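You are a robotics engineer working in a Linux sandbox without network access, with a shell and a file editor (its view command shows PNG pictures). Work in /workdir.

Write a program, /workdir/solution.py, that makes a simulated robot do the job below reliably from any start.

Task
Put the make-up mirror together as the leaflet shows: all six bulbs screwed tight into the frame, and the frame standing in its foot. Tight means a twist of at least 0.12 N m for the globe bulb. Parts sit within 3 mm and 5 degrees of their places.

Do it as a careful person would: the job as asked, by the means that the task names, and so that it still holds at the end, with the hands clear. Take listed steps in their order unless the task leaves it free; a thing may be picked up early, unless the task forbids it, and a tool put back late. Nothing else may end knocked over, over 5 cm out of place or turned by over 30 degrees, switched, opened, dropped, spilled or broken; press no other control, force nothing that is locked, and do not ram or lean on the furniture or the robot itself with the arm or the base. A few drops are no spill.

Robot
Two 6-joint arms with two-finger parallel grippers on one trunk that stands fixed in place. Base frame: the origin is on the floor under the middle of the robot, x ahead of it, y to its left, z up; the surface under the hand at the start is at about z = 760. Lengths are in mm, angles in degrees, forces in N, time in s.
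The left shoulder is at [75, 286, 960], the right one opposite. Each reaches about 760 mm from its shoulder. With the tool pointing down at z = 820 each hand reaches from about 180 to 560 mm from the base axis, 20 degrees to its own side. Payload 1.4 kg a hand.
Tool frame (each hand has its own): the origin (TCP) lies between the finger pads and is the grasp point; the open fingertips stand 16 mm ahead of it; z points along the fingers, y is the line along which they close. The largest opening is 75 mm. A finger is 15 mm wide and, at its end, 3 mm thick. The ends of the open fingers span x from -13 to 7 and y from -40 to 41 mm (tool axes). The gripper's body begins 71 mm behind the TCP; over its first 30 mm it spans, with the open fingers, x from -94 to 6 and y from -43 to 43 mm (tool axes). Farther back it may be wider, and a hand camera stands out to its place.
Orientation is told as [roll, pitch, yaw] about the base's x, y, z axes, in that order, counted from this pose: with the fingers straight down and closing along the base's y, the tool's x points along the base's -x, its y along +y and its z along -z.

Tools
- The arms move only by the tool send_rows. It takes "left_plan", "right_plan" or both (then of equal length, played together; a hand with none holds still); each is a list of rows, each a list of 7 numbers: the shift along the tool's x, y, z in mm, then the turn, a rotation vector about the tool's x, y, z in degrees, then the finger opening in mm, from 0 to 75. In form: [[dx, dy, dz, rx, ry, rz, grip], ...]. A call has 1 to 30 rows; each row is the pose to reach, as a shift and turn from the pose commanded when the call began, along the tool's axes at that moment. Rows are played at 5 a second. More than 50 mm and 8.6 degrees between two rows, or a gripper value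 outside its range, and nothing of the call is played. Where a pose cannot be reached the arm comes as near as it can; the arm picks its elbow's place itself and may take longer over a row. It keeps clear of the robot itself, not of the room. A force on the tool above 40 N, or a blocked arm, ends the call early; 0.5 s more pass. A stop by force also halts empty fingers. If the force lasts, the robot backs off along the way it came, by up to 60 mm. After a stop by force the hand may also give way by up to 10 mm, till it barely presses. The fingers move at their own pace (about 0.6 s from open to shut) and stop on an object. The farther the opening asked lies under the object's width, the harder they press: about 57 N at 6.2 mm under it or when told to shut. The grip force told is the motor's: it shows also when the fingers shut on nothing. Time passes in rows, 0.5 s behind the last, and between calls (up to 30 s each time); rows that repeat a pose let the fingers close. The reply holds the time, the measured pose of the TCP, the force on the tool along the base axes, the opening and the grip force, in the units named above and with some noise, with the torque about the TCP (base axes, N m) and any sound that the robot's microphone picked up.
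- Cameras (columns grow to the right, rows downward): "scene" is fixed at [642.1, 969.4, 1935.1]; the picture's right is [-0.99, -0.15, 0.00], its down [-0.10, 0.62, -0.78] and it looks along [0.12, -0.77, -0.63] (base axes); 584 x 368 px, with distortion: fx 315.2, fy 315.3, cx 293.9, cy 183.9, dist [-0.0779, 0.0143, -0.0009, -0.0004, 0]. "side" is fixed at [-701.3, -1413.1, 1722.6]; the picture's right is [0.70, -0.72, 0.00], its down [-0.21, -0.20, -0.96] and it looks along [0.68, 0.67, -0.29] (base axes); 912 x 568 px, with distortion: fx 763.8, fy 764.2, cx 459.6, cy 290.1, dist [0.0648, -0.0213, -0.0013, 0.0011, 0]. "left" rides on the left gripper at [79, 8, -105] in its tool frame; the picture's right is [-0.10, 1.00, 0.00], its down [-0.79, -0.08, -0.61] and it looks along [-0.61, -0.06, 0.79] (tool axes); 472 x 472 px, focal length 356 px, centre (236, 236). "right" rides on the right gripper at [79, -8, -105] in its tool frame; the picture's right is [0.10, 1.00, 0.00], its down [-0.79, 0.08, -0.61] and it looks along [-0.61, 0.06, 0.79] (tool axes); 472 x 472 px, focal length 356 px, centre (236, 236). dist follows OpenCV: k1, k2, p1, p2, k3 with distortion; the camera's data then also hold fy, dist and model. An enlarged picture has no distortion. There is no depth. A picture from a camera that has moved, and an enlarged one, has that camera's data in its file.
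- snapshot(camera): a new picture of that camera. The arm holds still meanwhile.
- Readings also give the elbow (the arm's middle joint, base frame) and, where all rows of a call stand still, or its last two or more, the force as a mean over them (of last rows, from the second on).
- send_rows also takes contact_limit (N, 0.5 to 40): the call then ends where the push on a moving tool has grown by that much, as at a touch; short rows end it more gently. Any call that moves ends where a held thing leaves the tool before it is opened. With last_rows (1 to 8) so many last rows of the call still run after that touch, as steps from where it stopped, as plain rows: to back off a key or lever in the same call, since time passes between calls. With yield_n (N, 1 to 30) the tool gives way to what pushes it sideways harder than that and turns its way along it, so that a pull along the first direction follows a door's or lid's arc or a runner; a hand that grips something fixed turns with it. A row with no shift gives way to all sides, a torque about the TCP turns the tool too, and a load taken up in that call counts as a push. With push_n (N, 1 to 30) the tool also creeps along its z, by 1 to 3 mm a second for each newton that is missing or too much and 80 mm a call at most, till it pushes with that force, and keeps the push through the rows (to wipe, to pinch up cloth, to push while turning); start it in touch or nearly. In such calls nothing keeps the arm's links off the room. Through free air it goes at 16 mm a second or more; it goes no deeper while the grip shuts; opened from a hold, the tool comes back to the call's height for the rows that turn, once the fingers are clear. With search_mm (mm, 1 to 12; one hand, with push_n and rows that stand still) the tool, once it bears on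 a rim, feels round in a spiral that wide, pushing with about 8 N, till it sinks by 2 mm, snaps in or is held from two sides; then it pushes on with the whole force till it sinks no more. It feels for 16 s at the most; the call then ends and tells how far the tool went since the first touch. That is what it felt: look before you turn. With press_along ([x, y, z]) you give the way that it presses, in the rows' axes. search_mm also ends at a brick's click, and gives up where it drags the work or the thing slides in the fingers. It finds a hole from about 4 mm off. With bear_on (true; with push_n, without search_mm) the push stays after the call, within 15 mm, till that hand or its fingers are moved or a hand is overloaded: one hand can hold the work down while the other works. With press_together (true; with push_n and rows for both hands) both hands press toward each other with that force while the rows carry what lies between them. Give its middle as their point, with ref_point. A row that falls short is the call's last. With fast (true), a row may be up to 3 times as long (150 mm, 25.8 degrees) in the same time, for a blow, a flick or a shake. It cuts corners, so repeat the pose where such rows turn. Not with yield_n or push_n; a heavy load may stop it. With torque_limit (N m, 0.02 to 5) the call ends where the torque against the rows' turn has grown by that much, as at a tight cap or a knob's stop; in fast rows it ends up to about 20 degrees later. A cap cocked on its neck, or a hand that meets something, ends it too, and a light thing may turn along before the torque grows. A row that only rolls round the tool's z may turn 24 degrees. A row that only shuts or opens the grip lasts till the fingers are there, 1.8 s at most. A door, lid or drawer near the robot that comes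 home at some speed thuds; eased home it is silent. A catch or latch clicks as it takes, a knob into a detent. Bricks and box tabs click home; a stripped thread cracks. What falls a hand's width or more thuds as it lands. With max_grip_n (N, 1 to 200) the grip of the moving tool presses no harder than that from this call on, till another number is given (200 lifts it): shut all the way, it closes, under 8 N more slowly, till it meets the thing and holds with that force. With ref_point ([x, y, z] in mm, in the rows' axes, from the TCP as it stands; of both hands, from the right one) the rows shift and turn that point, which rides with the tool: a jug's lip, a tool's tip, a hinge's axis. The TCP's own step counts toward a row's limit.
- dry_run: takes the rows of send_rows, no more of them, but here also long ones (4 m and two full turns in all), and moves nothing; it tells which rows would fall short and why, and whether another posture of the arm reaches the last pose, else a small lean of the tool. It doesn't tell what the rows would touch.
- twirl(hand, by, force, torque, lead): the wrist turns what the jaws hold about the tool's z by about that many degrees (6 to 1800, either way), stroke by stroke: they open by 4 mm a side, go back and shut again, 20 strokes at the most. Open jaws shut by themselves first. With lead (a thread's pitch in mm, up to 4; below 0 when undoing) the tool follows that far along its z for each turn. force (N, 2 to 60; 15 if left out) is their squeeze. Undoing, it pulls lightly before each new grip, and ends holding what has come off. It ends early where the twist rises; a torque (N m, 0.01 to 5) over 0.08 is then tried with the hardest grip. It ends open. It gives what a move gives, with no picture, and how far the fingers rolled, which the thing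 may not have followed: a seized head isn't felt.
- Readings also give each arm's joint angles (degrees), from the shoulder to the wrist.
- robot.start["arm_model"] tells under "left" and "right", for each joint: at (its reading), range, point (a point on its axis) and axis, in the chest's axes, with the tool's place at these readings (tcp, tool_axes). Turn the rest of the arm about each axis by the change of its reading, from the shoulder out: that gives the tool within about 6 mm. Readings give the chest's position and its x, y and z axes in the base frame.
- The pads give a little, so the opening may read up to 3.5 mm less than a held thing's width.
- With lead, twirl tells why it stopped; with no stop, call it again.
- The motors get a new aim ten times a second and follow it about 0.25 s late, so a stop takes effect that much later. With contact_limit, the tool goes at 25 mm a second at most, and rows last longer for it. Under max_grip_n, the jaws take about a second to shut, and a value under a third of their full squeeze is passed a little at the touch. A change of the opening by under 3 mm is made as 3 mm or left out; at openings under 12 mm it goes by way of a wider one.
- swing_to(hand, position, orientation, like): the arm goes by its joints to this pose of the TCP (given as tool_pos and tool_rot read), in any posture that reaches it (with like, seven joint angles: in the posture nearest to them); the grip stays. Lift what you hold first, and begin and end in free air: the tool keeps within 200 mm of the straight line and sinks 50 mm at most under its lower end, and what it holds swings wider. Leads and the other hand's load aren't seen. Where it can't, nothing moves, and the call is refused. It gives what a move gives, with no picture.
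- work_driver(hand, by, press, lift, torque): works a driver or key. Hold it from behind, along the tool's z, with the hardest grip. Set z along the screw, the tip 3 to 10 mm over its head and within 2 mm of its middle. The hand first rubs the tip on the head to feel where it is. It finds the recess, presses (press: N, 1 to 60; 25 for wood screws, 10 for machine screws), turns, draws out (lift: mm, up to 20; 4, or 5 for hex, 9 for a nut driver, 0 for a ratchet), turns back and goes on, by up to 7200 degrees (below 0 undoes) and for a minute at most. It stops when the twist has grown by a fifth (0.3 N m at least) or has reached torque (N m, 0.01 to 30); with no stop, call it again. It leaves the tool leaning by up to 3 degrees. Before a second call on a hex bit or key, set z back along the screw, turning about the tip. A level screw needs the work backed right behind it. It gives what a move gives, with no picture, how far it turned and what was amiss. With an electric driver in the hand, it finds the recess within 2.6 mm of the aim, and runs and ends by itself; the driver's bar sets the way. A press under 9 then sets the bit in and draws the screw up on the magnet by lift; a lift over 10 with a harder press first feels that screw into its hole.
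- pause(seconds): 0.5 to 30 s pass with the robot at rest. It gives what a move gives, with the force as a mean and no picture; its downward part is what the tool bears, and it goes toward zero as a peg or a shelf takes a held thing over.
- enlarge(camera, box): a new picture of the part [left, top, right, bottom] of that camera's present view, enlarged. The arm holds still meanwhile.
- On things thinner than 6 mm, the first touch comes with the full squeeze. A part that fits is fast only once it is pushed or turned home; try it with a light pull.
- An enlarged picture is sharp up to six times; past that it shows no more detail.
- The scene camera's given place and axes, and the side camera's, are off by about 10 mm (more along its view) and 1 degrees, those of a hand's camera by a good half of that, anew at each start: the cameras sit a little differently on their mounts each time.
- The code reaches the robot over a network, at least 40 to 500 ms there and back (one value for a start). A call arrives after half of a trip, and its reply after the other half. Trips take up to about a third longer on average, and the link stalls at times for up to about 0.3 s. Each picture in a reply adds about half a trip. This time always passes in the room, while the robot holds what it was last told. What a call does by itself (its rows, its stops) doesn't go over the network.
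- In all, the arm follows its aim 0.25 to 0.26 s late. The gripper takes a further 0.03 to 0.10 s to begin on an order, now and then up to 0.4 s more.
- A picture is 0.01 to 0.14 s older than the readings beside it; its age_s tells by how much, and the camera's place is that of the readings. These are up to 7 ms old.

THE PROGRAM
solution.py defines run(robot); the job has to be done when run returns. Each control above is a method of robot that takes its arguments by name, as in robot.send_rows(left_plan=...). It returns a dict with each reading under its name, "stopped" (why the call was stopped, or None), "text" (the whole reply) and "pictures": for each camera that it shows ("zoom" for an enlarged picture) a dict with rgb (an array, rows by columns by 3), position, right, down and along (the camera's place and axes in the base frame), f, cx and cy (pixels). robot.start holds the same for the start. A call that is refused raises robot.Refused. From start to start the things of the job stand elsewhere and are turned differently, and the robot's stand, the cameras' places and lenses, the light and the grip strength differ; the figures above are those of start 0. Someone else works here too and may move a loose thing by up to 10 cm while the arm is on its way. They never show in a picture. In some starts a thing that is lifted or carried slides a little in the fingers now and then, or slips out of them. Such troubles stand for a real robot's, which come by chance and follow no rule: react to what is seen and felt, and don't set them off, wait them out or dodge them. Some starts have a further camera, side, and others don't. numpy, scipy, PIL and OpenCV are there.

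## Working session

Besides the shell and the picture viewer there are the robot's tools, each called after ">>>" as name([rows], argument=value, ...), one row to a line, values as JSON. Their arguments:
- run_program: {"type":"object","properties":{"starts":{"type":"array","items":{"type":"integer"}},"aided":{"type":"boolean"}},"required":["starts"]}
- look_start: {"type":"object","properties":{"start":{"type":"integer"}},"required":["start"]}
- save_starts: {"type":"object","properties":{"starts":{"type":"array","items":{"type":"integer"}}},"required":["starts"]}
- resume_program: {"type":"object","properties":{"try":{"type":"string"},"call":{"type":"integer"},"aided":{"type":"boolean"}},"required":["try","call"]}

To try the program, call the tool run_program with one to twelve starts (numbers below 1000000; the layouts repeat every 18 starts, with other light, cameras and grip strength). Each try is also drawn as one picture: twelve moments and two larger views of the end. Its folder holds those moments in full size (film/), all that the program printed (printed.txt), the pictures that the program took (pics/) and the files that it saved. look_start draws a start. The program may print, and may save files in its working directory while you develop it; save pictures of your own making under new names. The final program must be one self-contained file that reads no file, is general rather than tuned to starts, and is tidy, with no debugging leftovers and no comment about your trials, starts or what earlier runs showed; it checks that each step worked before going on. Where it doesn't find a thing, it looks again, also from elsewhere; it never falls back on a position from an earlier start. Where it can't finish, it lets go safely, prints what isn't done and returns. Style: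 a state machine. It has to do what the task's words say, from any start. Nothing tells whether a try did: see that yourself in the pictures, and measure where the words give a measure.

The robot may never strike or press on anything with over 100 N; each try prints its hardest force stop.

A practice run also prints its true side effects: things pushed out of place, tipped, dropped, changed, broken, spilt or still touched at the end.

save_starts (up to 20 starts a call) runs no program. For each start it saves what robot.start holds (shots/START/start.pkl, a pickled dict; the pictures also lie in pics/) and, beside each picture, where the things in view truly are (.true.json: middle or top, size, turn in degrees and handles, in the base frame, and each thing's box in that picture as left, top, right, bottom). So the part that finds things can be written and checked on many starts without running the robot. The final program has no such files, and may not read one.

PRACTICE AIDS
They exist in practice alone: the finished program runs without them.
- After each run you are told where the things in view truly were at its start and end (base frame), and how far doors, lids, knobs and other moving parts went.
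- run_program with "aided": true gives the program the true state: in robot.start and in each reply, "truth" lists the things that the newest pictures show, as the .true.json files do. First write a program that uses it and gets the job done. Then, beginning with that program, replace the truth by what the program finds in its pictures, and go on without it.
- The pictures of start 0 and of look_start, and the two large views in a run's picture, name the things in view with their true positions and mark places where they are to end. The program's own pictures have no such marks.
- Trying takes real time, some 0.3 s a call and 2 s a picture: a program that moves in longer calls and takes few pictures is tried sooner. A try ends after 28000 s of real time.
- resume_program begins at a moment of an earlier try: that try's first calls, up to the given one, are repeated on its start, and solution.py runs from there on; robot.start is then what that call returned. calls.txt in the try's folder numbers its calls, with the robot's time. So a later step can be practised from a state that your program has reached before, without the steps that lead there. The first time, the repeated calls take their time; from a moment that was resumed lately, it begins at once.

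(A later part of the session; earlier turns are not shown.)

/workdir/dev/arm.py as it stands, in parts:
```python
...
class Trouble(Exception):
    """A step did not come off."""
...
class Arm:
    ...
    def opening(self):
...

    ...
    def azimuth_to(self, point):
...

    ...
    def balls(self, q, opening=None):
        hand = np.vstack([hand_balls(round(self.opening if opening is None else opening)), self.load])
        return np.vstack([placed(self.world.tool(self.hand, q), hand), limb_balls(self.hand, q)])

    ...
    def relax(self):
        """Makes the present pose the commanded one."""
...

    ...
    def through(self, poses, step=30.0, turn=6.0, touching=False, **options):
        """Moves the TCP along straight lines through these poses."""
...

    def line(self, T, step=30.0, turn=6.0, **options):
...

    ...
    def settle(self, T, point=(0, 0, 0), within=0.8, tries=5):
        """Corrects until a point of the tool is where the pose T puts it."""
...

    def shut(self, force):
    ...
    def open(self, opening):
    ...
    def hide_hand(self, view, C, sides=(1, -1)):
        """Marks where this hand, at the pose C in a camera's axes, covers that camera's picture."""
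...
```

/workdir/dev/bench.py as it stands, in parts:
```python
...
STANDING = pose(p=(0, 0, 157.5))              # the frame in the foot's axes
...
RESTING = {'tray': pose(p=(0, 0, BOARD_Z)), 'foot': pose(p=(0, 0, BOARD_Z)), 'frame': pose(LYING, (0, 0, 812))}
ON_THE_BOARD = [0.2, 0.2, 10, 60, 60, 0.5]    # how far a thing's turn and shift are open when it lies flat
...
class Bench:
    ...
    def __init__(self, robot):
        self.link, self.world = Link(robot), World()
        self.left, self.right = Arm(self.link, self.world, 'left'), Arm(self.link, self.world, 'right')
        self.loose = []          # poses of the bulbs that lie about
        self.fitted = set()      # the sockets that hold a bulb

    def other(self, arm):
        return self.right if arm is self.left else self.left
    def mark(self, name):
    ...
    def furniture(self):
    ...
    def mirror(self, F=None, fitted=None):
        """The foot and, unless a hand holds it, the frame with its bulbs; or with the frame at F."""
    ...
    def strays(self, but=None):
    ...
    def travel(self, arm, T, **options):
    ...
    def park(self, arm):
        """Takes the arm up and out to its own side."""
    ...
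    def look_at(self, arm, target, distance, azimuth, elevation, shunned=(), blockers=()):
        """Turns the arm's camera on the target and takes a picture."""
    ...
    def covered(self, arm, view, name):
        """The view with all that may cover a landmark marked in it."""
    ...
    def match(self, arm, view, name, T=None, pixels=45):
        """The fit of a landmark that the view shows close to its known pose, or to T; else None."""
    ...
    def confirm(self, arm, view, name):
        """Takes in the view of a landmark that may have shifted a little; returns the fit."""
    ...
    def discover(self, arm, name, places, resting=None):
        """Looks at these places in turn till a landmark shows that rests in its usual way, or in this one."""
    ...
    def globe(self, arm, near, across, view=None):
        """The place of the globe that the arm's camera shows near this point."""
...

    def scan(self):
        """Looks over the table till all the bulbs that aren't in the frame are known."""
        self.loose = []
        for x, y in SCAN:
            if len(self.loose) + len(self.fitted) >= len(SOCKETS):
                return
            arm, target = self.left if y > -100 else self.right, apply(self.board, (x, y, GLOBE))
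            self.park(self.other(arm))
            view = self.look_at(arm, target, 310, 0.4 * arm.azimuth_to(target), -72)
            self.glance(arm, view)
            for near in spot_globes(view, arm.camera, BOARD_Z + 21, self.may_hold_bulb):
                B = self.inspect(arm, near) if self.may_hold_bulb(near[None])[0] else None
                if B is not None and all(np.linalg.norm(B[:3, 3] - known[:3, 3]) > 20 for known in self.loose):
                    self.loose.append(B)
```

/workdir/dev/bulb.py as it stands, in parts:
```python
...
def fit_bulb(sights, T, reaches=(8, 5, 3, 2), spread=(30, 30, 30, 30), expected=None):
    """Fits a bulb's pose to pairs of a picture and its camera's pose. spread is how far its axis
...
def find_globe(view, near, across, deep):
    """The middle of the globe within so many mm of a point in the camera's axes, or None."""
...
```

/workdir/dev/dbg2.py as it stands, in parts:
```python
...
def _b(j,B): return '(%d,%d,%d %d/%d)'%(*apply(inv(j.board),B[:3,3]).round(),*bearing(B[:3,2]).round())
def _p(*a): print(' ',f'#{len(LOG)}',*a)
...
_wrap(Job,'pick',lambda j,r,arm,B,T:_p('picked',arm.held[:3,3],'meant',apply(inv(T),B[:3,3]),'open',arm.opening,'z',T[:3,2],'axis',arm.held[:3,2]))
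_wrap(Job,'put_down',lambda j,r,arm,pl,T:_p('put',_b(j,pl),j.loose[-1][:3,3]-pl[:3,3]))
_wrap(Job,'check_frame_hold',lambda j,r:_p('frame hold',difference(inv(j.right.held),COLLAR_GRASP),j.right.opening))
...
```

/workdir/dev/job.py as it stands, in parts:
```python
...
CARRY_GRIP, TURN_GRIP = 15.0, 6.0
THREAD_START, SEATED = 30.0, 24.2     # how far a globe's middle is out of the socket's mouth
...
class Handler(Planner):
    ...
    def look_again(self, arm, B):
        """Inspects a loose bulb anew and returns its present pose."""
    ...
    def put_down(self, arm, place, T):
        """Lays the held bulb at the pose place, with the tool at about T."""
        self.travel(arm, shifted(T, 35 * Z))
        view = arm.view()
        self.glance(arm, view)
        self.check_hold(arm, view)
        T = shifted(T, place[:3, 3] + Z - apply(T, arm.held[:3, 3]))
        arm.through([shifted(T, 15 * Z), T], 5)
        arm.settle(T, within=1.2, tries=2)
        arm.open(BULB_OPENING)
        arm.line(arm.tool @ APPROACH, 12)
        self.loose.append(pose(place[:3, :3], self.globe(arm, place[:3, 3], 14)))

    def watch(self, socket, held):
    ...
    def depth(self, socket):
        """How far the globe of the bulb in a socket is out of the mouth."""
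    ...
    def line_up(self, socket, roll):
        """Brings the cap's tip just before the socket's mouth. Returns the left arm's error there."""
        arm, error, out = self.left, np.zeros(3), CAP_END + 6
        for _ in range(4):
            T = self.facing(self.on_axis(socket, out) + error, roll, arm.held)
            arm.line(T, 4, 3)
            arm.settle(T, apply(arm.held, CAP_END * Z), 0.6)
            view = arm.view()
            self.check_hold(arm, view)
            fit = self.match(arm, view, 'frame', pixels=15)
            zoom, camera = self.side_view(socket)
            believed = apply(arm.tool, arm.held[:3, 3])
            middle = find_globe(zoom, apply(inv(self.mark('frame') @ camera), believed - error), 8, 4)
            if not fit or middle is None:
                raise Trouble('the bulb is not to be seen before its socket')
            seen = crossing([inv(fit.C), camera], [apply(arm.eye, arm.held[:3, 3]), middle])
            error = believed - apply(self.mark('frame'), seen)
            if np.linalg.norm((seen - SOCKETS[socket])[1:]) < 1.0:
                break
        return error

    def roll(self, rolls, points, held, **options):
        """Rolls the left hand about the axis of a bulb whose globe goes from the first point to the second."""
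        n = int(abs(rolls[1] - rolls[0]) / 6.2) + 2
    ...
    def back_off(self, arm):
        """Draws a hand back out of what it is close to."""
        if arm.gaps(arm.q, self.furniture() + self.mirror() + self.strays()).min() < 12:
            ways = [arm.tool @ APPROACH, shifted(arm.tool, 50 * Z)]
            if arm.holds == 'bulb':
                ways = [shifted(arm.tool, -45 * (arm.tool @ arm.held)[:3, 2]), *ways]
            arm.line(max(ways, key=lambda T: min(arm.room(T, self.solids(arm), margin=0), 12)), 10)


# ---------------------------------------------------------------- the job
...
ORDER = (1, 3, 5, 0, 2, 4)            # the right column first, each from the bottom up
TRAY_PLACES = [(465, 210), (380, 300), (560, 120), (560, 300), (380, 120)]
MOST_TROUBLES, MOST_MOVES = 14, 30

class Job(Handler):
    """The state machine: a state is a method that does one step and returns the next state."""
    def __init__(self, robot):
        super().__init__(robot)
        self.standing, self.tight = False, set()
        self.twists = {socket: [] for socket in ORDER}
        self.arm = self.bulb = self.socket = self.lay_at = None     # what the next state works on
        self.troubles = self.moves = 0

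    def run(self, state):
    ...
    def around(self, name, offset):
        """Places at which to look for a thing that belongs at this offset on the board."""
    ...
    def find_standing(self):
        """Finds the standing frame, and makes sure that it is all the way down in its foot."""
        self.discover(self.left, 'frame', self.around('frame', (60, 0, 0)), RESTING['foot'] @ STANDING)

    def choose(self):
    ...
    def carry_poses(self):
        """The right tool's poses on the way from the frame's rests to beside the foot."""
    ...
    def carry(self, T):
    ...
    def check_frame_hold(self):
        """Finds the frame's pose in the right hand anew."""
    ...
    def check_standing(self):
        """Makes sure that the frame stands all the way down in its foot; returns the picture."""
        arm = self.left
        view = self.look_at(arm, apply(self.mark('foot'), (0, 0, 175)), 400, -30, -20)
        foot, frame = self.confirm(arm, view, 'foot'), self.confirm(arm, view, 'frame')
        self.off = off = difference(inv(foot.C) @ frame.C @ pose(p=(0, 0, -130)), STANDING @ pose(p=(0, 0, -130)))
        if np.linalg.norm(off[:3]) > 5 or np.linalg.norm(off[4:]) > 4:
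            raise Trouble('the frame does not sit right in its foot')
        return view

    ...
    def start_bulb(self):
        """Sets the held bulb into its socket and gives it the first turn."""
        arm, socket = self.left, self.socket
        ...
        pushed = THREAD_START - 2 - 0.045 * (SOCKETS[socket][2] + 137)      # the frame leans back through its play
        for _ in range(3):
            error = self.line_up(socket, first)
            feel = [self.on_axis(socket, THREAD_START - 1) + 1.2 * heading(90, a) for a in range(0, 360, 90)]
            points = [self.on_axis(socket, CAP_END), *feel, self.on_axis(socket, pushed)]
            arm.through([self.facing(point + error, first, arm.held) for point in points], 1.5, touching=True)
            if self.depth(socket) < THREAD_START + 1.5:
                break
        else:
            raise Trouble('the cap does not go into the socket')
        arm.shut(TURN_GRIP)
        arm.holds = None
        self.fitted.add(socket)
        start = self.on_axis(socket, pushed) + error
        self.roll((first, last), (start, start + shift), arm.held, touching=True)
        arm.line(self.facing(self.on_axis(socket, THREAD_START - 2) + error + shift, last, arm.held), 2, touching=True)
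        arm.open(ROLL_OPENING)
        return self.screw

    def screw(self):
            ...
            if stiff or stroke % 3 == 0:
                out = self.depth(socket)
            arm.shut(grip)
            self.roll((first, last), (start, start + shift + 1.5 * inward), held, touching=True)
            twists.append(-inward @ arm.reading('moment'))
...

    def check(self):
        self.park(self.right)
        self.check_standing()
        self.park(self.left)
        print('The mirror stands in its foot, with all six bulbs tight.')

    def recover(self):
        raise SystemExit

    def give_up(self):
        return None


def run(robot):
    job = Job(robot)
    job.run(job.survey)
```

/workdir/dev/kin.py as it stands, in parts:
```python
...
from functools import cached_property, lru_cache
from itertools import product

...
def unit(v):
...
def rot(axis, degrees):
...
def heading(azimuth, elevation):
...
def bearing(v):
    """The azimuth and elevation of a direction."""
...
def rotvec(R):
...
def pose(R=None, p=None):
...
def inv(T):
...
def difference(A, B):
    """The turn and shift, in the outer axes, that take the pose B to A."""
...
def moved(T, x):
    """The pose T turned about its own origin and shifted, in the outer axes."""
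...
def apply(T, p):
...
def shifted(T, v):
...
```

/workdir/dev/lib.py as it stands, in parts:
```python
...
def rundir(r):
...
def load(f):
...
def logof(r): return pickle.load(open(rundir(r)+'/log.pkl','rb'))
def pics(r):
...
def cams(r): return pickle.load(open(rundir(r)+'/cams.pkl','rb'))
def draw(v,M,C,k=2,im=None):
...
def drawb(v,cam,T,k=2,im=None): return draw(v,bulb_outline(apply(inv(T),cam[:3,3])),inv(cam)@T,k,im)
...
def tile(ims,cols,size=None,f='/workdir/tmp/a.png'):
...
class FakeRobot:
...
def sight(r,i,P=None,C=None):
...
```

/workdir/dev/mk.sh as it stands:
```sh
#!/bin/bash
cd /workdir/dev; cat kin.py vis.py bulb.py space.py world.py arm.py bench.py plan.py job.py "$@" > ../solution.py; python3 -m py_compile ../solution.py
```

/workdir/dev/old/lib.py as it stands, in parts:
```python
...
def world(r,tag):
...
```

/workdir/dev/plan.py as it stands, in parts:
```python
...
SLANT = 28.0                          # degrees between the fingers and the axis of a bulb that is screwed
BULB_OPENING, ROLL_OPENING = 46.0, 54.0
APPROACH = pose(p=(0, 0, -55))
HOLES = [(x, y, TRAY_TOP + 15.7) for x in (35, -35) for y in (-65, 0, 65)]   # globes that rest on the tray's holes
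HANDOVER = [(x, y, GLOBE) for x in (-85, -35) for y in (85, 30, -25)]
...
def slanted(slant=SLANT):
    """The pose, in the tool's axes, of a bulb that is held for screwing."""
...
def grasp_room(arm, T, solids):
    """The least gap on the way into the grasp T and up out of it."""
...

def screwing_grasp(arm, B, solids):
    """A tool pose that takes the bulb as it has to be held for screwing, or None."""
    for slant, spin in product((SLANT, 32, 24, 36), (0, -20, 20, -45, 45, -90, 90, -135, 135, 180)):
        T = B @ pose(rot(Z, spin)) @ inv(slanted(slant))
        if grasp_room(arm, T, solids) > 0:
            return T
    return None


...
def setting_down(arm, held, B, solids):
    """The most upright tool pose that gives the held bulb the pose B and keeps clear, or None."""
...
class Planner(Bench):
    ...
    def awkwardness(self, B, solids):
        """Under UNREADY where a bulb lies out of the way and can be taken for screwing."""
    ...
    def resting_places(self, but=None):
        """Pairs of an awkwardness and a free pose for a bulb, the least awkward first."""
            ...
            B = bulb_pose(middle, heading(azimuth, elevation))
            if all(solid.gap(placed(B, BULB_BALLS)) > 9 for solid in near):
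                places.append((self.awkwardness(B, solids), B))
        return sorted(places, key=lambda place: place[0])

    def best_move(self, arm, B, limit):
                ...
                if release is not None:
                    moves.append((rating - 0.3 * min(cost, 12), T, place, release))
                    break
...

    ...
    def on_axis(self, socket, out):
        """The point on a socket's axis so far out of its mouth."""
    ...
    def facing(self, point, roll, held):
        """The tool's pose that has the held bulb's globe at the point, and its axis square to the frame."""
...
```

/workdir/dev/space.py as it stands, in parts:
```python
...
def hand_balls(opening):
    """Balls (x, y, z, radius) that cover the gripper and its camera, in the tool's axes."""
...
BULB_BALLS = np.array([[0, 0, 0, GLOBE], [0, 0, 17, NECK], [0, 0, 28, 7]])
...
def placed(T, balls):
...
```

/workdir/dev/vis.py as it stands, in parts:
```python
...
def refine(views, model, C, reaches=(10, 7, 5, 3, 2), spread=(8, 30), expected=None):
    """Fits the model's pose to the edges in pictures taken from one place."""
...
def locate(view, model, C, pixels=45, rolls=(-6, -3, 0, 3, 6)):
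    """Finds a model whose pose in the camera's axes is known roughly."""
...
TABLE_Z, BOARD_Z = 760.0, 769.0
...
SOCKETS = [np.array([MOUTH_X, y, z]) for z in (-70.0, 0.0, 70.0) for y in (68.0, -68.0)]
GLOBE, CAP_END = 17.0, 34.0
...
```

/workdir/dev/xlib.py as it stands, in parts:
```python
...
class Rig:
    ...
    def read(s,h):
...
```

>>> resume_program(try="027_start1", call=88, aided=true)

```text
start 1: the program ran to its end; ended at 266 s after 22 calls; force stops 0; side effects: glam bulb3 is still touched; picture: runs/030_start1/film.png
truly, at the start (base frame, mm): pink mirror frame middle [465.0, -208.0, 818.0], turned -180.0 degrees; globe bulb middle [436.0, 370.0, 783.0], turned 168.0 degrees; globe bulb middle [357.0, 102.0, 783.0], turned -78.0 degrees; globe bulb middle [378.0, 31.0, 786.0], turned -14.0 degrees; globe bulb middle [546.0, 335.0, 789.0], turned -28.0 degrees; globe bulb middle [450.0, -1.0, 786.0], turned -77.0 degrees; globe bulb middle [558.0, 180.0, 783.0], turned 67.0 degrees; mirror kit board middle [465.0, 30.0, 782.0], turned -90.0 degrees; pink mirror foot middle [525.0, 30.0, 785.0], turned -90.0 degrees
truly, at the end (base frame, mm): pink mirror frame middle [465.0, -207.0, 818.0], turned 180.0 degrees; globe bulb middle [438.0, 193.0, 799.0], turned -27.0 degrees; globe bulb middle [357.0, 102.0, 783.0], turned -78.0 degrees; globe bulb middle [378.0, 31.0, 786.0], turned -14.0 degrees; globe bulb middle [500.0, 242.0, 840.0], turned -104.0 degrees; globe bulb middle [430.0, 249.0, 800.0], turned -2.0 degrees; globe bulb middle [558.0, 180.0, 783.0], turned 67.0 degrees; mirror kit board middle [465.0, 30.0, 782.0], turned -90.0 degrees; pink mirror foot middle [525.0, 30.0, 785.0], turned -90.0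 degrees; mirror kit leaflet middle [693.0, 30.0, 893.0], turned -90.0 degrees; side hook middle [824.0, 525.0, 815.0], turned 108.0 degrees
89 [[438.0, 193.0, 799.0], [546.0, 335.0, 788.0], [430.0, 249.0, 800.0]]
91 [[438.0, 193.0, 799.0], [546.0, 335.0, 788.0], [430.0, 249.0, 800.0]]
93 [[438.0, 193.0, 799.0], [546.0, 335.0, 788.0], [430.0, 249.0, 800.0]]
95 [[438.0, 193.0, 799.0], [546.0, 335.0, 788.0], [430.0, 249.0, 800.0]]
97 [[438.0, 193.0, 799.0], [546.0, 335.0, 788.0], [430.0, 249.0, 800.0]]
99 [[438.0, 193.0, 799.0], [546.0, 335.0, 788.0], [430.0, 249.0, 800.0]]
100 [[438.0, 193.0, 799.0], [546.0, 335.0, 788.0], [430.0, 249.0, 800.0]]
101 [[438.0, 193.0, 799.0], [546.0, 335.0, 788.0], [430.0, 249.0, 800.0]]
102 [[438.0, 193.0, 799.0], [546.0, 334.0, 789.0], [430.0, 249.0, 800.0]]
103 [[438.0, 193.0, 799.0], [544.0, 334.0, 838.0], [430.0, 249.0, 800.0]]
105 [[438.0, 193.0, 799.0], [500.0, 242.0, 840.0], [430.0, 249.0, 800.0]]
```

```bash
cd /workdir/dev; cat > t14.py <<'E'
from lib import *
r='27_2'; L=logof(r); C=cams(r); P=pics(r); n=len(L)
b=Job(FakeRobot(L[-1])); d=pickle.load(open(rundir(r)+f'/state_{n}.pkl','rb'))
for k,o in(('bench',b),('world',b.world),('left',b.left),('right',b.right)): vars(o).update(d[k])
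i=max(P); v,cam=sight(r,i,P,C)
print(b.mark('foot')[:3,3],rotvec(b.mark('foot')[:3,:3]))
a=b.left
vv=b.covered(a,v,'foot'); C0=inv(cam)@b.mark('foot'); fit=locate(vv,FOOT,C0); print(fit.share,fit.count,difference(cam@fit.C,b.mark('foot')))
f2=b.match(a,v,'frame'); print(f2.share,f2.count,difference(cam@f2.C,b.mark('frame')))
tile([draw(vv,FOOT,C0),draw(vv,FOOT,fit.C,im=draw(v,FRAME,f2.C))],2,800)
E
python3 t14.py
```

```text
[567.53  40.26 768.54] [-0.18  0.25  0.83]
0.0 0 [-0. -0.  0.  0.  0.  0.]
0.8716577540106952 326 [ 0.16 -1.45  0.19 -4.12  1.15  0.35]
```

View /workdir/tmp/a.png

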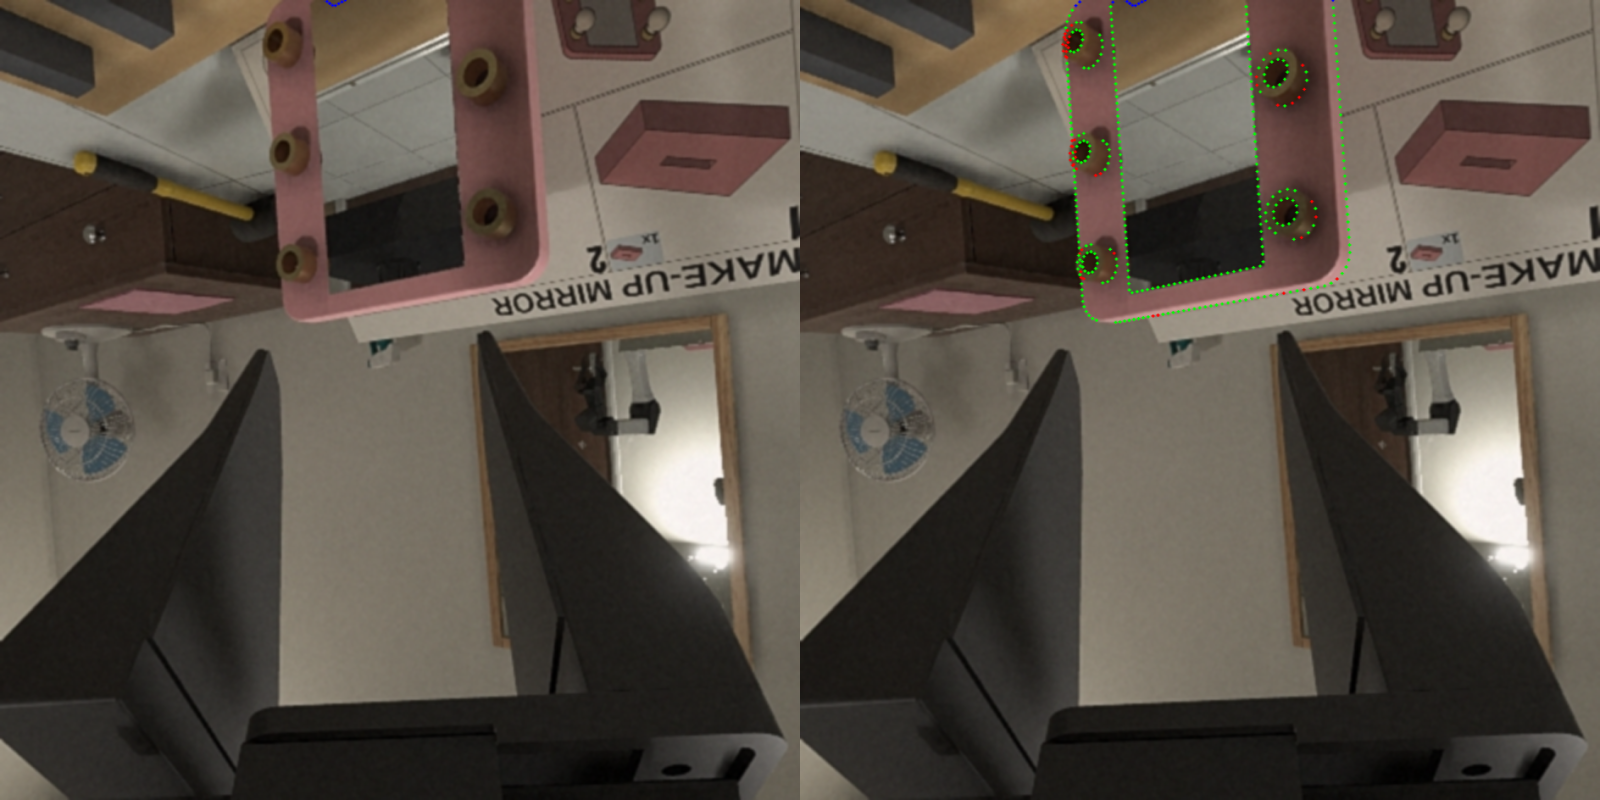

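```bash
cd /workdir/dev; python3 - <<'E'
import re
def sub(f,a,b,n=1):
    s=open(f).read(); assert s.count(a)>=1,(f,a); open(f,'w').write(s.replace(a,b) if n==0 else s.replace(a,b,n))
sub('arm.py','''        hand = np.vstack([hand_balls(round(self.opening if opening is None else opening)), self.load])
''','''        """Balls that cover the arm with its load, or with empty fingers at this opening."""
        hand = np.vstack([hand_balls(round(self.opening)), self.load]) if opening is None else hand_balls(round(opening))
''')
sub('plan.py','''def screwing_grasp(arm, B, solids):
    """A tool pose that takes the bulb as it has to be held for screwing, or None."""
    for slant, spin in product((SLANT, 32, 24, 36), (0, -20, 20, -45, 45, -90, 90, -135, 135, 180)):
        T = B @ pose(rot(Z, spin)) @ inv(slanted(slant))
        if grasp_room(arm, T, solids) > 0:
            return T
    return None
''','''def screwing_grasp(arm, B, solids):
    """A tool pose that takes the bulb as it has to be held for screwing, or None."""
    for gap, slant, spin in product((0, -3), (SLANT, 32, 24, 36), (0, -20, 20, -45, 45, -90, 90, -135, 135, 180)):
        T = B @ pose(rot(Z, spin)) @ inv(slanted(slant))
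        if grasp_room(arm, T, solids) > gap:
            return T
    return None
''')
sub('plan.py','''            if all(solid.gap(placed(B, BULB_BALLS)) > 9 for solid in near):
                places.append((self.awkwardness(B, solids), B))
''','''            if all(solid.gap(placed(B, BULB_BALLS)) > 9 for solid in near):
                astray = [moved(B, np.array([0, 0, turn, 0, 0, 0])) for turn in (-9, 9)]
                places.append((max(self.awkwardness(each, solids) for each in astray), B))
''')
sub('plan.py',"moves.append((rating - 0.3 * min(cost, 12), T, place, release))","moves.append((rating - 0.3 * min(cost, 12) - 6 * (1 + release[2, 2]), T, place, release))")
sub('plan.py',"TRAY_TOP + 15.7","TRAY_TOP + 15")
sub('bench.py','''    def scan(self):
        """Looks over the table till all the bulbs that aren't in the frame are known."""
        self.loose = []
''','''    def scan(self):
        """Looks over the table, from another side each time, till all the loose bulbs are known."""
        self.loose = []
        turn, elevation = next(self.outlooks)
''')
sub('bench.py',"view = self.look_at(arm, target, 310, 0.4 * arm.azimuth_to(target), -72)","view = self.look_at(arm, target, 310, 0.4 * arm.azimuth_to(target) + turn, elevation)")
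sub('bench.py',"        self.fitted = set()      # the sockets that hold a bulb\n","        self.fitted = set()      # the sockets that hold a bulb\n        self.outlooks = cycle([(0, -72), (0, -80), (-35, -62), (35, -62)])\n")
sub('kin.py',"from itertools import product","from itertools import cycle, product")

sub('job.py','''        T = shifted(T, place[:3, 3] + Z - apply(T, arm.held[:3, 3]))
        arm.through([shifted(T, 15 * Z), T], 5)
        arm.settle(T, within=1.2, tries=2)
        arm.open(BULB_OPENING)
        arm.line(arm.tool @ APPROACH, 12)
        self.loose.append(pose(place[:3, :3], self.globe(arm, place[:3, 3], 14)))
''','''        T = shifted(T, place[:3, 3] - apply(T, arm.held[:3, 3]))
        arm.line(shifted(T, 8 * Z), 6)
        arm.settle(shifted(T, 8 * Z), within=1.2, tries=2)
        arm.line(shifted(T, -3 * Z), 2, touching=True)
        arm.open(BULB_OPENING)
        self.loose.append(place)
        arm.line(arm.tool @ APPROACH, 12)
        self.look_again(arm, place)
''')
sub('job.py','''            if arm.holds == 'bulb':
                ways = [shifted(arm.tool, -45 * (arm.tool @ arm.held)[:3, 2]), *ways]
''','''            if arm.holds == 'bulb':
                ways = [shifted(arm.tool, -45 * (arm.tool @ arm.held)[:3, 2]), *ways]
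            elif arm.holds == 'frame':
                ways = ways[1:]
''')
sub('job.py','''        self.arm = self.bulb = self.socket = self.lay_at = None     # what the next state works on
''','''        self.arm = self.bulb = self.limit = self.socket = self.lay_at = None     # what the next state works on
''')
sub('job.py','''        """Finds the standing frame, and makes sure that it is all the way down in its foot."""
        self.discover(self.left, 'frame', self.around('frame', (60, 0, 0)), RESTING['foot'] @ STANDING)
''','''        """Finds the standing mirror anew, and whether the socket last worked on holds a bulb."""
        try:
            self.discover(self.left, 'frame', self.around('frame', (60, 0, 0)), RESTING['foot'] @ STANDING)
        except Trouble:
            self.standing = bool(self.tight)
            raise
        F = self.mark('frame')
        foot = pose(rot(Z, bearing(F[:3, 0])[0]), (*apply(F, (0, 0, -135))[:2], BOARD_Z))
        if np.linalg.norm(difference(foot, self.mark('foot'))) > 6:
            self.world.place('foot', foot, ON_THE_BOARD)
        self.check_standing()
        if self.socket is not None:
            self.fitted = self.tight | ({self.socket} if self.shows_bulb(self.socket) else set())

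    def shows_bulb(self, socket):
        """Whether the left camera sees a bulb in this socket from any side."""
        for azimuth, elevation in ((-15, -20), (-40, -35), (5, -40)):
            view = self.look_at(self.left, self.on_axis(socket, 26), 260, azimuth, elevation)
            self.confirm(self.left, view, 'frame')
            if find_globe(view, apply(inv(self.left.camera), self.on_axis(socket, 26)), 7, 8) is not None:
                return True
        return False
''')
sub('job.py','''        view = self.look_at(arm, apply(self.mark('foot'), (0, 0, 175)), 400, -30, -20)
''','''        view = self.look_at(arm, apply(self.mark('foot'), (0, 0, 85)), 420, -30, -25)
''')
sub('job.py','''        for _ in range(3):
            error = self.line_up(socket, first)
            feel = [self.on_axis(socket, THREAD_START - 1) + 1.2 * heading(90, a) for a in range(0, 360, 90)]
            points = [self.on_axis(socket, CAP_END), *feel, self.on_axis(socket, pushed)]
            arm.through([self.facing(point + error, first, arm.held) for point in points], 1.5, touching=True)
            if self.depth(socket) < THREAD_START + 1.5:
                break
        else:
            raise Trouble('the cap does not go into the socket')
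        arm.shut(TURN_GRIP)
        arm.holds = None
        self.fitted.add(socket)
        start = self.on_axis(socket, pushed) + error
        self.roll((first, last), (start, start + shift), arm.held, touching=True)
        arm.line(self.facing(self.on_axis(socket, THREAD_START - 2) + error + shift, last, arm.held), 2, touching=True)
        arm.open(ROLL_OPENING)
        return self.screw
''','''        for _ in range(4):
            error = self.line_up(socket, first)
            feel = [self.on_axis(socket, THREAD_START - 1) + 1.2 * heading(90, a) for a in range(0, 360, 90)]
            points = [self.on_axis(socket, CAP_END), *feel, self.on_axis(socket, pushed)]
            arm.through([self.facing(point + error, first, arm.held) for point in points], 1.5, touching=True)
            if self.depth(socket) > THREAD_START + 1.5:
                continue
            start = self.on_axis(socket, pushed) + error
            self.roll((first, last), (start, start + shift), arm.held, touching=True)
            pulled, slack, clear = (self.facing(self.on_axis(socket, out) + error + shift, last, arm.held)
                                    for out in (THREAD_START + 3.5, THREAD_START - 1.5, CAP_END + 10))
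            arm.line(pulled, 2, touching=True)
            if self.depth(socket) < THREAD_START + 1:
                arm.line(slack, 2, touching=True)
                self.fitted.add(socket)
                arm.open(ROLL_OPENING)
                return self.screw
            arm.line(clear, 3, touching=True)
        raise Trouble('the thread does not take')
''')
sub('job.py','''                out = self.depth(socket)
            arm.shut(grip)
''','''                before, out = out, self.depth(socket)
                if not stiff and out > before - 0.5:
                    grip = min(grip + 2, CARRY_GRIP)
            arm.shut(grip)
''')
s=open('job.py').read()
i=s.index("    def check(self):"); j=s.index("def run(robot):")
s=s[:i]+'''    def check(self):
        """Makes sure that the mirror stands with all its bulbs, and takes the hands away."""
        self.park(self.right)
        view = self.check_standing()
        for socket in ORDER:
            near = apply(inv(self.left.camera), self.on_axis(socket, 23))
            if view and find_globe(view, near, 6, 10) is None:
                view = None
            if not view and not self.shows_bulb(socket):
                self.tight.discard(socket)
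                self.fitted.discard(socket)
                raise Trouble('a bulb is missing from the frame')
        self.park(self.left)
        print('The mirror stands in its foot, with all six bulbs tight.')

    def free_hands(self):
        """Takes the strain off both arms, opens the fingers that hold nothing, and draws back."""
        for arm in (self.left, self.right):
            arm.relax()
            if not arm.holds or arm.opening < 15:
                arm.open(max(arm.opening, BULB_OPENING))
            self.back_off(arm)

    def recover(self):
        self.free_hands()
        if self.right.holds == 'frame':
            self.check_frame_hold()
            self.carry(self.carry_poses()[-1])
            self.discover(self.left, 'foot', self.around('foot', (60, 0, 0)))
            return self.stand_frame
        self.lay_bulbs_down()
        return self.survey

    def lay_bulbs_down(self):
        for arm in (self.left, self.right):
            if arm.holds == 'bulb':
                solids = self.furniture() + self.mirror() + self.strays()
                for held, (_, place) in product((arm.held, slanted()), self.resting_places()):
                    release = setting_down(arm, held, place, solids)
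                    if release is not None:
                        self.put_down(arm, place, release)
                        break

    def lay_frame_back(self):
        arm = self.right
        if arm.holds == 'frame':
            self.park(self.left)
            for T in self.carry_poses()[::-1]:
                self.travel(arm, T, step=20, turn=4)
            arm.line(self.lay_at, 5)
            arm.open(40)
            self.back_off(arm)

    def give_up(self):
        for step in (self.free_hands, self.lay_bulbs_down, self.lay_frame_back, self.free_hands):
            try:
                step()
            except Trouble as trouble:
                print(f'{step.__name__}: {trouble}')
        if not self.standing:
            print('Not done: the frame does not stand in its foot.')
        print(f'Not done: {len(SOCKETS) - len(self.tight)} bulbs are not screwed tight, and the mirror is unchecked.')


'''+s[j:]
s=s.replace("MOST_TROUBLES, MOST_MOVES = 14, 30","MOST_TROUBLES, MOST_MOVES = 6, 30")
open('job.py','w').write(s)
sub('dbg2.py',"_p('put',_b(j,pl),j.loose[-1][:3,3]-pl[:3,3])","_p('put',_b(j,pl),'tilt %d'%np.degrees(np.arccos(-T[2,2])))")
E
./mk.sh dbg.py dbg2.py
```

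```text
(no output)
```

>>> run_program(starts=[2])

```text
start 2: the program ran to its end; ended at 1096 s after 530 calls; force stops 0; side effects: glam foot tipped; picture: runs/031_start2/film.png
truly, at the start (base frame, mm): pink mirror frame middle [515.0, -208.0, 818.0], turned 180.0 degrees; globe bulb middle [404.0, 41.0, 783.0], turned -90.0 degrees; globe bulb middle [500.0, 386.0, 783.0], turned 53.0 degrees; globe bulb middle [400.0, 176.0, 785.0], turned 44.0 degrees; globe bulb middle [427.0, 316.0, 785.0], turned -50.0 degrees; globe bulb middle [477.0, 58.0, 786.0], turned -58.0 degrees; globe bulb middle [460.0, 130.0, 786.0], turned 111.0 degrees; mirror kit board middle [515.0, 30.0, 782.0], turned -90.0 degrees; pink mirror foot middle [575.0, 30.0, 785.0], turned -90.0 degrees
truly, at the end (base frame, mm): pink mirror frame middle [571.0, 234.0, 814.0], turned 158.0 degrees; globe bulb middle [558.0, 253.0, 800.0], turned 31.0 degrees; globe bulb middle [499.0, 387.0, 783.0], turned 53.0 degrees; globe bulb middle [484.0, 213.0, 812.0], turned 110.0 degrees; globe bulb middle [559.0, 188.0, 800.0], turned -61.0 degrees; globe bulb middle [552.0, 311.0, 800.0], turned -22.0 degrees; globe bulb middle [489.0, 253.0, 800.0], turned 28.0 degrees; pink mirror foot middle [534.0, 120.0, 836.0], turned 156.0 degrees; mirror kit board middle [515.0, 30.0, 782.0], turned -90.0 degrees
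old [-0.56  0.05  6.  ] slant 24.4 side 0.7 shift [ 1.87 -1.27  0.88]
  #280 lined up, error [-1.7  -1.87  0.93]
  #283 depth 32.2
  #299 lined up, error [-1.47 -1.92  1.03]
  #302 depth 31.3
  #306 depth inf
  #325 lined up, error [-1.1   0.07 -1.28]
  #328 depth 29.3
  #332 depth inf
start_bulb: the bulb is not to be seen before its socket
recover call 341 t 720.5
  #359 left again (35,165,33 -10/-16) (37,167,31 -11/-15)
  #359 put (35,165,33 -10/-16) tilt 49
survey call 359 t 761.3
  obs #364 left frame share 0.89 n 403 d 18.2 REJECTED off [  0.3   -0.42 -11.47 -18.55  -4.     1.11] res [-18.55  -4.     1.11]
  #366 standing [ 0.56 -2.31  0.54 -4.24  1.22  2.9 ]
  #398 scan (-32,291,34 -72/-12) (-33,230,33 -15/-14) (40,296,35 -71/-15) (38,165,34 -11/-16) (-14,356,17 93/-20) (35,231,33 -15/-15)
fetch call 398 t 849.4
  obs #402 left tray share 0.81 n 72 d 9.7 REJECTED off [ -2.25  -3.36  -1.8   10.91   3.26 -10.02] res [ 10.91   3.26 -10.02]
  #402 left again (-32,291,34 -72/-12) (-34,294,32 -72/-11)
  #410 picked [-5.66 -0.14  5.52] meant [-3. -0.  7.] open 32.2 z [ 0.24 -0.74 -0.63] axis [-0.47 -0.    0.88]
start_bulb call 410 t 875.7
  #412 watch 1 [ 65.2  -15.46] 339 (-65, 20)
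  #421 hold [-4.91  0.11  4.5 ] slant 23.1 side 0.8 shift [ 0.44 -1.81  1.37]
  #448 lined up, error [-1.63 -0.56 -1.41]
  #451 depth 29.2
  #455 depth inf
start_bulb: the bulb is not to be seen before its socket
recover call 464 t 969.4
  # 470 send_rows STOP stopped in row 14 (left hand): the held thing left the tool; the commanded pose is now the measured one
recover: stopped in row 14 (left hand): the held thing left the tool; the commanded pose is now the measured one
recover call 470 t 984.5
survey call 476 t 991.2
survey: the frame is not to be seen
recover call 492 t 1026.3
survey call 498 t 1034.1
  obs #507 left foot share 0.60 n 104 d 50.2 REJECTED off [  -3.35  -12.21    6.88  134.52 -103.42   45.33] res [ 134.52 -103.42   45.33]
  obs #507 left foot share 0.60 n 104 d 16.8 REJECTED off [ -2.61 -12.39  -0.01   0.     0.    45.26] res [ 0.    0.   45.26]
  obs #510 right foot share 0.56 n 120 d 9.7 REJECTED off [-1.66 -9.67  1.38  9.25 24.03 33.72] res [ 9.25 24.03 33.72]
  obs #510 right foot share 0.56 n 120 d 9.6 REJECTED off [-1.54 -9.69 -0.    0.    0.   33.72] res [ 0.    0.   33.72]
survey: the frame is not to be seen
give_up call 518 t 1082.2
Not done: the frame does not stand in its foot.
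Not done: 6 bulbs are not screwed tight, and the mirror is unchecked.
```

```bash
cd /workdir/dev; sed -n '/take_frame/,/recover call/p' ../runs/031_start2/printed.txt | cut -c1-200; grep -c . ../runs/031_start2/printed.txt;  grep put ../runs/031_start2/printed.txt -B1 | cut -c1-150 | head -24; cat > shc.py <<'E'
import sys
from lib import *
r=sys.argv[1]; P=pics(r); a,b=int(sys.argv[2]),int(sys.argv[3]); flt=sys.argv[6] if len(sys.argv)>6 else ''
ims=[]
for i in sorted(P):
    if a<=i<=b and flt in P[i][0].split('/')[-1]:
        im=cv2.resize(cv2.imread(P[i][0])[::-1,::-1].copy(),(int(sys.argv[5]),)*2,interpolation=cv2.INTER_AREA); cv2.putText(im,f'#{i}',(3,16),0,0.6,(0,255,255),1); ims.append(im)
print(len(ims)); tile(ims,int(sys.argv[4]))
E
python3 shc.py 31_2 258 341 6 280 zoom
```

```text
take_frame call 149 t 365.0
  #161 frame hold [ 0.19  1.4   0.14 -1.77  0.14  0.58] 22.6
  #163 frame hold [ 0.23  1.62  0.35 -1.79  0.03  0.71] 22.6
  #165 frame hold [ 0.51  0.93 -0.48 -3.02  0.13 -0.75] 22.6
  #168 frame hold [ 0.24  1.54  0.21 -1.91 -0.01  0.69] 22.6
stand_frame call 168 t 406.7
  #174 tongue [ 0.6   0.32  1.   -2.01 13.69 29.23] F [-4.1, -4.8, -3.1]
  #180 tongue [ 5.98  0.2  -0.   -0.73  7.36 13.41] F [4.6, 3.3, -3.0]
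  #186 tongue [ 6.31 -0.18  0.07 -0.11  5.15  9.98] F [-1.1, -0.2, -2.8]
  #194 tongue [ 1.66 -1.88 -0.34 10.84  3.39  1.53] F [-3.0, -4.2, 0.0]
stand_frame: the tongue did not find the slot
recover call 194 t 454.9
93
  #75 left again (-35,230,33 -10/-16) (-33,232,31 -14/-13)
  #75 put (-35,230,33 -10/-16) tilt 2
--
  #98 left again (-35,295,33 -70/-16) (-34,295,32 -72/-9)
  #98 put (-35,295,33 -70/-16) tilt 15
--
  #125 left again (35,295,33 -70/-16) (37,293,32 -71/-15)
  #125 put (35,295,33 -70/-16) tilt 16
--
  #149 left again (35,230,33 -10/-16) (37,231,31 -15/-15)
  #149 put (35,230,33 -10/-16) tilt 2
--
  #359 left again (35,165,33 -10/-16) (37,167,31 -11/-15)
  #359 put (35,165,33 -10/-16) tilt 49
14
```

View /workdir/tmp/a.png

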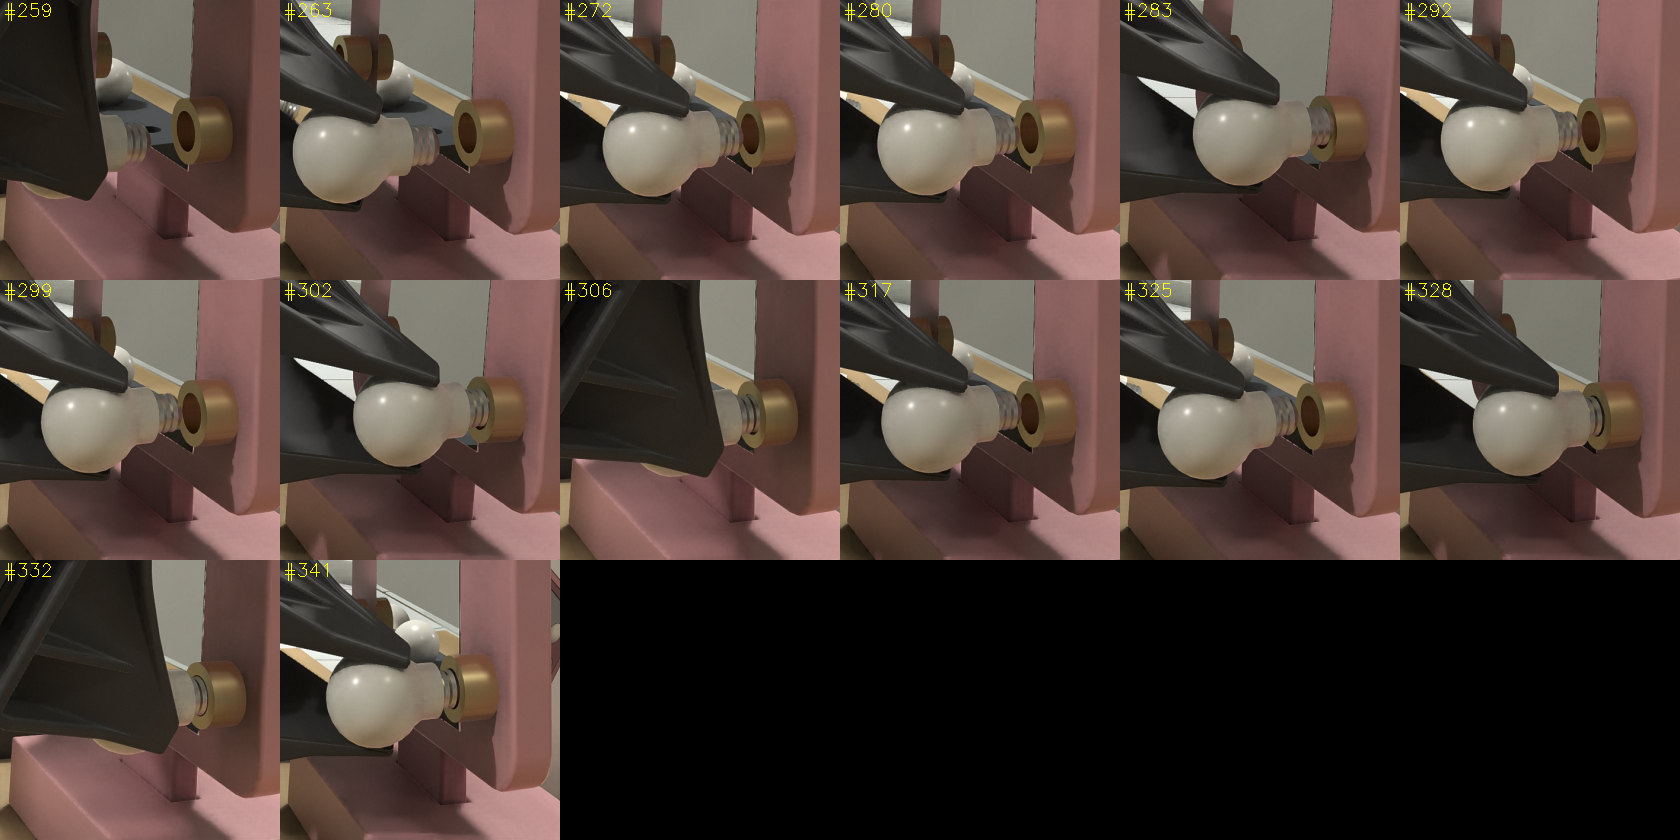

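```bash
cd /workdir/dev; sed -n '/^recover call 194/,/^recover call 341/p' ../runs/031_start2/printed.txt | cut -c1-200; cat >> lib.py <<'E'
def job(r,tag,at=None):
    L=logof(r); b=Job(FakeRobot(L[-1] if at is None else L[at-1])); d=pickle.load(open(rundir(r)+f'/state_{tag}.pkl','rb'))
    for k,o in(('bench',b),('world',b.world),('left',b.left),('right',b.right)): vars(o).update(d[k])
    b.L=L; return b
def up(im): return im[::-1,::-1].copy()
E
cat > t15.py <<'E'
from lib import *
r='31_2'; P=pics(r); C=cams(r); j=job(r,341); held=j.left.held; print(held)
ims=[]
for i in (259,263,280,283,299,325):
    j.link.now=j.L[i-1]; v,cam=sight(r,i-1,P,C); z,_=sight(r,i,P,C)
    F0=inv(cam)@j.mark('frame')
    fit=locate(j.covered(j.right,v,'frame'),FRAME,F0); Cf=refine([j.covered(j.right,e,'frame') for e in(v,z)],FRAME,fit.C,(4,3,2,2))
    tool=inv(j.mark('frame'))@j.left.tool; B=tool@held; camf=inv(Cf.C)
    j.left.hide_hand(z,Cf.C@tool,[np.sign(inv(Cf.C@tool)[1,3])])
    sg=unit(B[:3,3]-camf[:3,3])
    fits=[fit_bulb([(z,camf)],moved(B,np.append(t*sg,(0,0,0))),(20,12,8,5,3,2),(8,3,3,3)) for t in(0,-8,8,-16,16)]
    T,g,s=max(fits,key=lambda f:f[1]+3*f[2])
    print(i,Cf.share,'believed',B[:3,3]-SOCKETS[1],bearing(B[:3,2]),'fit',T[:3,3]-SOCKETS[1],bearing(T[:3,2]),round(g,2),round(s,2),'tip',apply(T,34*Z)-SOCKETS[1])
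    ims.append(up(drawb(z,camf,T,1.2,draw(z,FRAME,Cf.C,1.2))))
tile(ims,3,560)
E
python3 t15.py
```

```text
recover call 194 t 454.9
  #200 frame hold [ 0.51  1.46  0.17 -1.9  -0.08  0.71] 22.6
  #202 frame hold [ 0.52  1.59  0.28 -1.97 -0.13  0.76] 22.6
stand_frame call 204 t 471.0
  #210 tongue [ 0.88  0.75  1.07 -4.4  13.38 30.95] F [-4.4, -3.3, -4.1]
  #215 tongue [ 5.93  0.32  0.07 -2.63  7.28 11.67] F [4.8, 3.7, -3.7]
  #221 tongue [ 6.03 -0.71 -0.31  3.79  2.44 11.46] F [-3.5, -1.6, -1.0]
  #229 tongue [ 0.07  1.49 -0.31 -0.43 -0.45 -9.74] F [-3.4, -3.1, -1.7]
  #232 tongue [ -0.11   1.34  -0.08  -0.1    0.36 -23.9 ] F [-0.2, -0.2, 0.8]
  #238 standing [-0.58 -0.55 -0.45 -2.77  2.21  1.47]
fetch call 238 t 536.2
  #242 left again (-99,285,16 41/1) (-94,285,16 41/0)
  #252 picked [-2.3  -0.02  5.54] meant [-3.  0.  7.] open 31.8 z [ 0.67  0.58 -0.46] axis [-0.47  0.    0.88]
start_bulb call 252 t 567.5
  #254 watch 1 [ 65.26 -15.39] 336 (-70, 15)
  #263 hold [-0.56  0.05  6.  ] slant 24.4 side 0.7 shift [ 1.87 -1.27  0.88]
  #280 lined up, error [-1.7  -1.87  0.93]
  #283 depth 32.2
  #299 lined up, error [-1.47 -1.92  1.03]
  #302 depth 31.3
  #306 depth inf
  #325 lined up, error [-1.1   0.07 -1.28]
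  #328 depth 29.3
  #332 depth inf
start_bulb: the bulb is not to be seen before its socket
recover call 341 t 720.5
[[-0.91 -0.03 -0.41 -0.82]
 [ 0.03 -1.    0.01  0.08]
 [-0.41  0.    0.91  6.36]
 [ 0.    0.    0.    1.  ]]
259 0.5615212527964206 believed [-48.7    0.94  -0.47] [ 1.59 -3.3 ] fit [-47.5   -0.91  -4.58] [13.58 11.29] 0.05 0.32 tip [-15.09   6.92   2.08]
263 0.6514285714285715 believed [-49.14  -1.53  -1.57] [-3.17 -1.69] fit [-49.11  -2.16  -0.76] [-4.2  -1.57] 0.96 0.6 tip [-15.21  -4.65  -1.7 ]
280 0.6465863453815262 believed [-41.55  -1.86   0.87] [0.15 0.04] fit [-41.18  -2.21   0.88] [ 0.84 -0.47] 0.92 0.63 tip [-7.19 -1.71  0.6 ]
283 0.6580188679245284 believed [-29.3   -4.13   3.54] [-0.74  0.22] fit [-34.3   -5.07  -0.07] [-2.47  4.17] 0.77 0.61 tip [-0.42 -6.53  2.4 ]
299 0.6161616161616161 believed [-40.48  -0.95   0.95] [ 0.21 -0.18] fit [-40.22  -0.47   0.56] [0.18 0.27] 1.0 0.62 tip [-6.23 -0.36  0.72]
325 0.6354581673306773 believed [-40.95   0.32  -1.04] [-0.29  0.11] fit [-40.55  -0.16   0.36] [1.26 0.62] 0.96 0.65 tip [-6.56  0.59  0.73]
```

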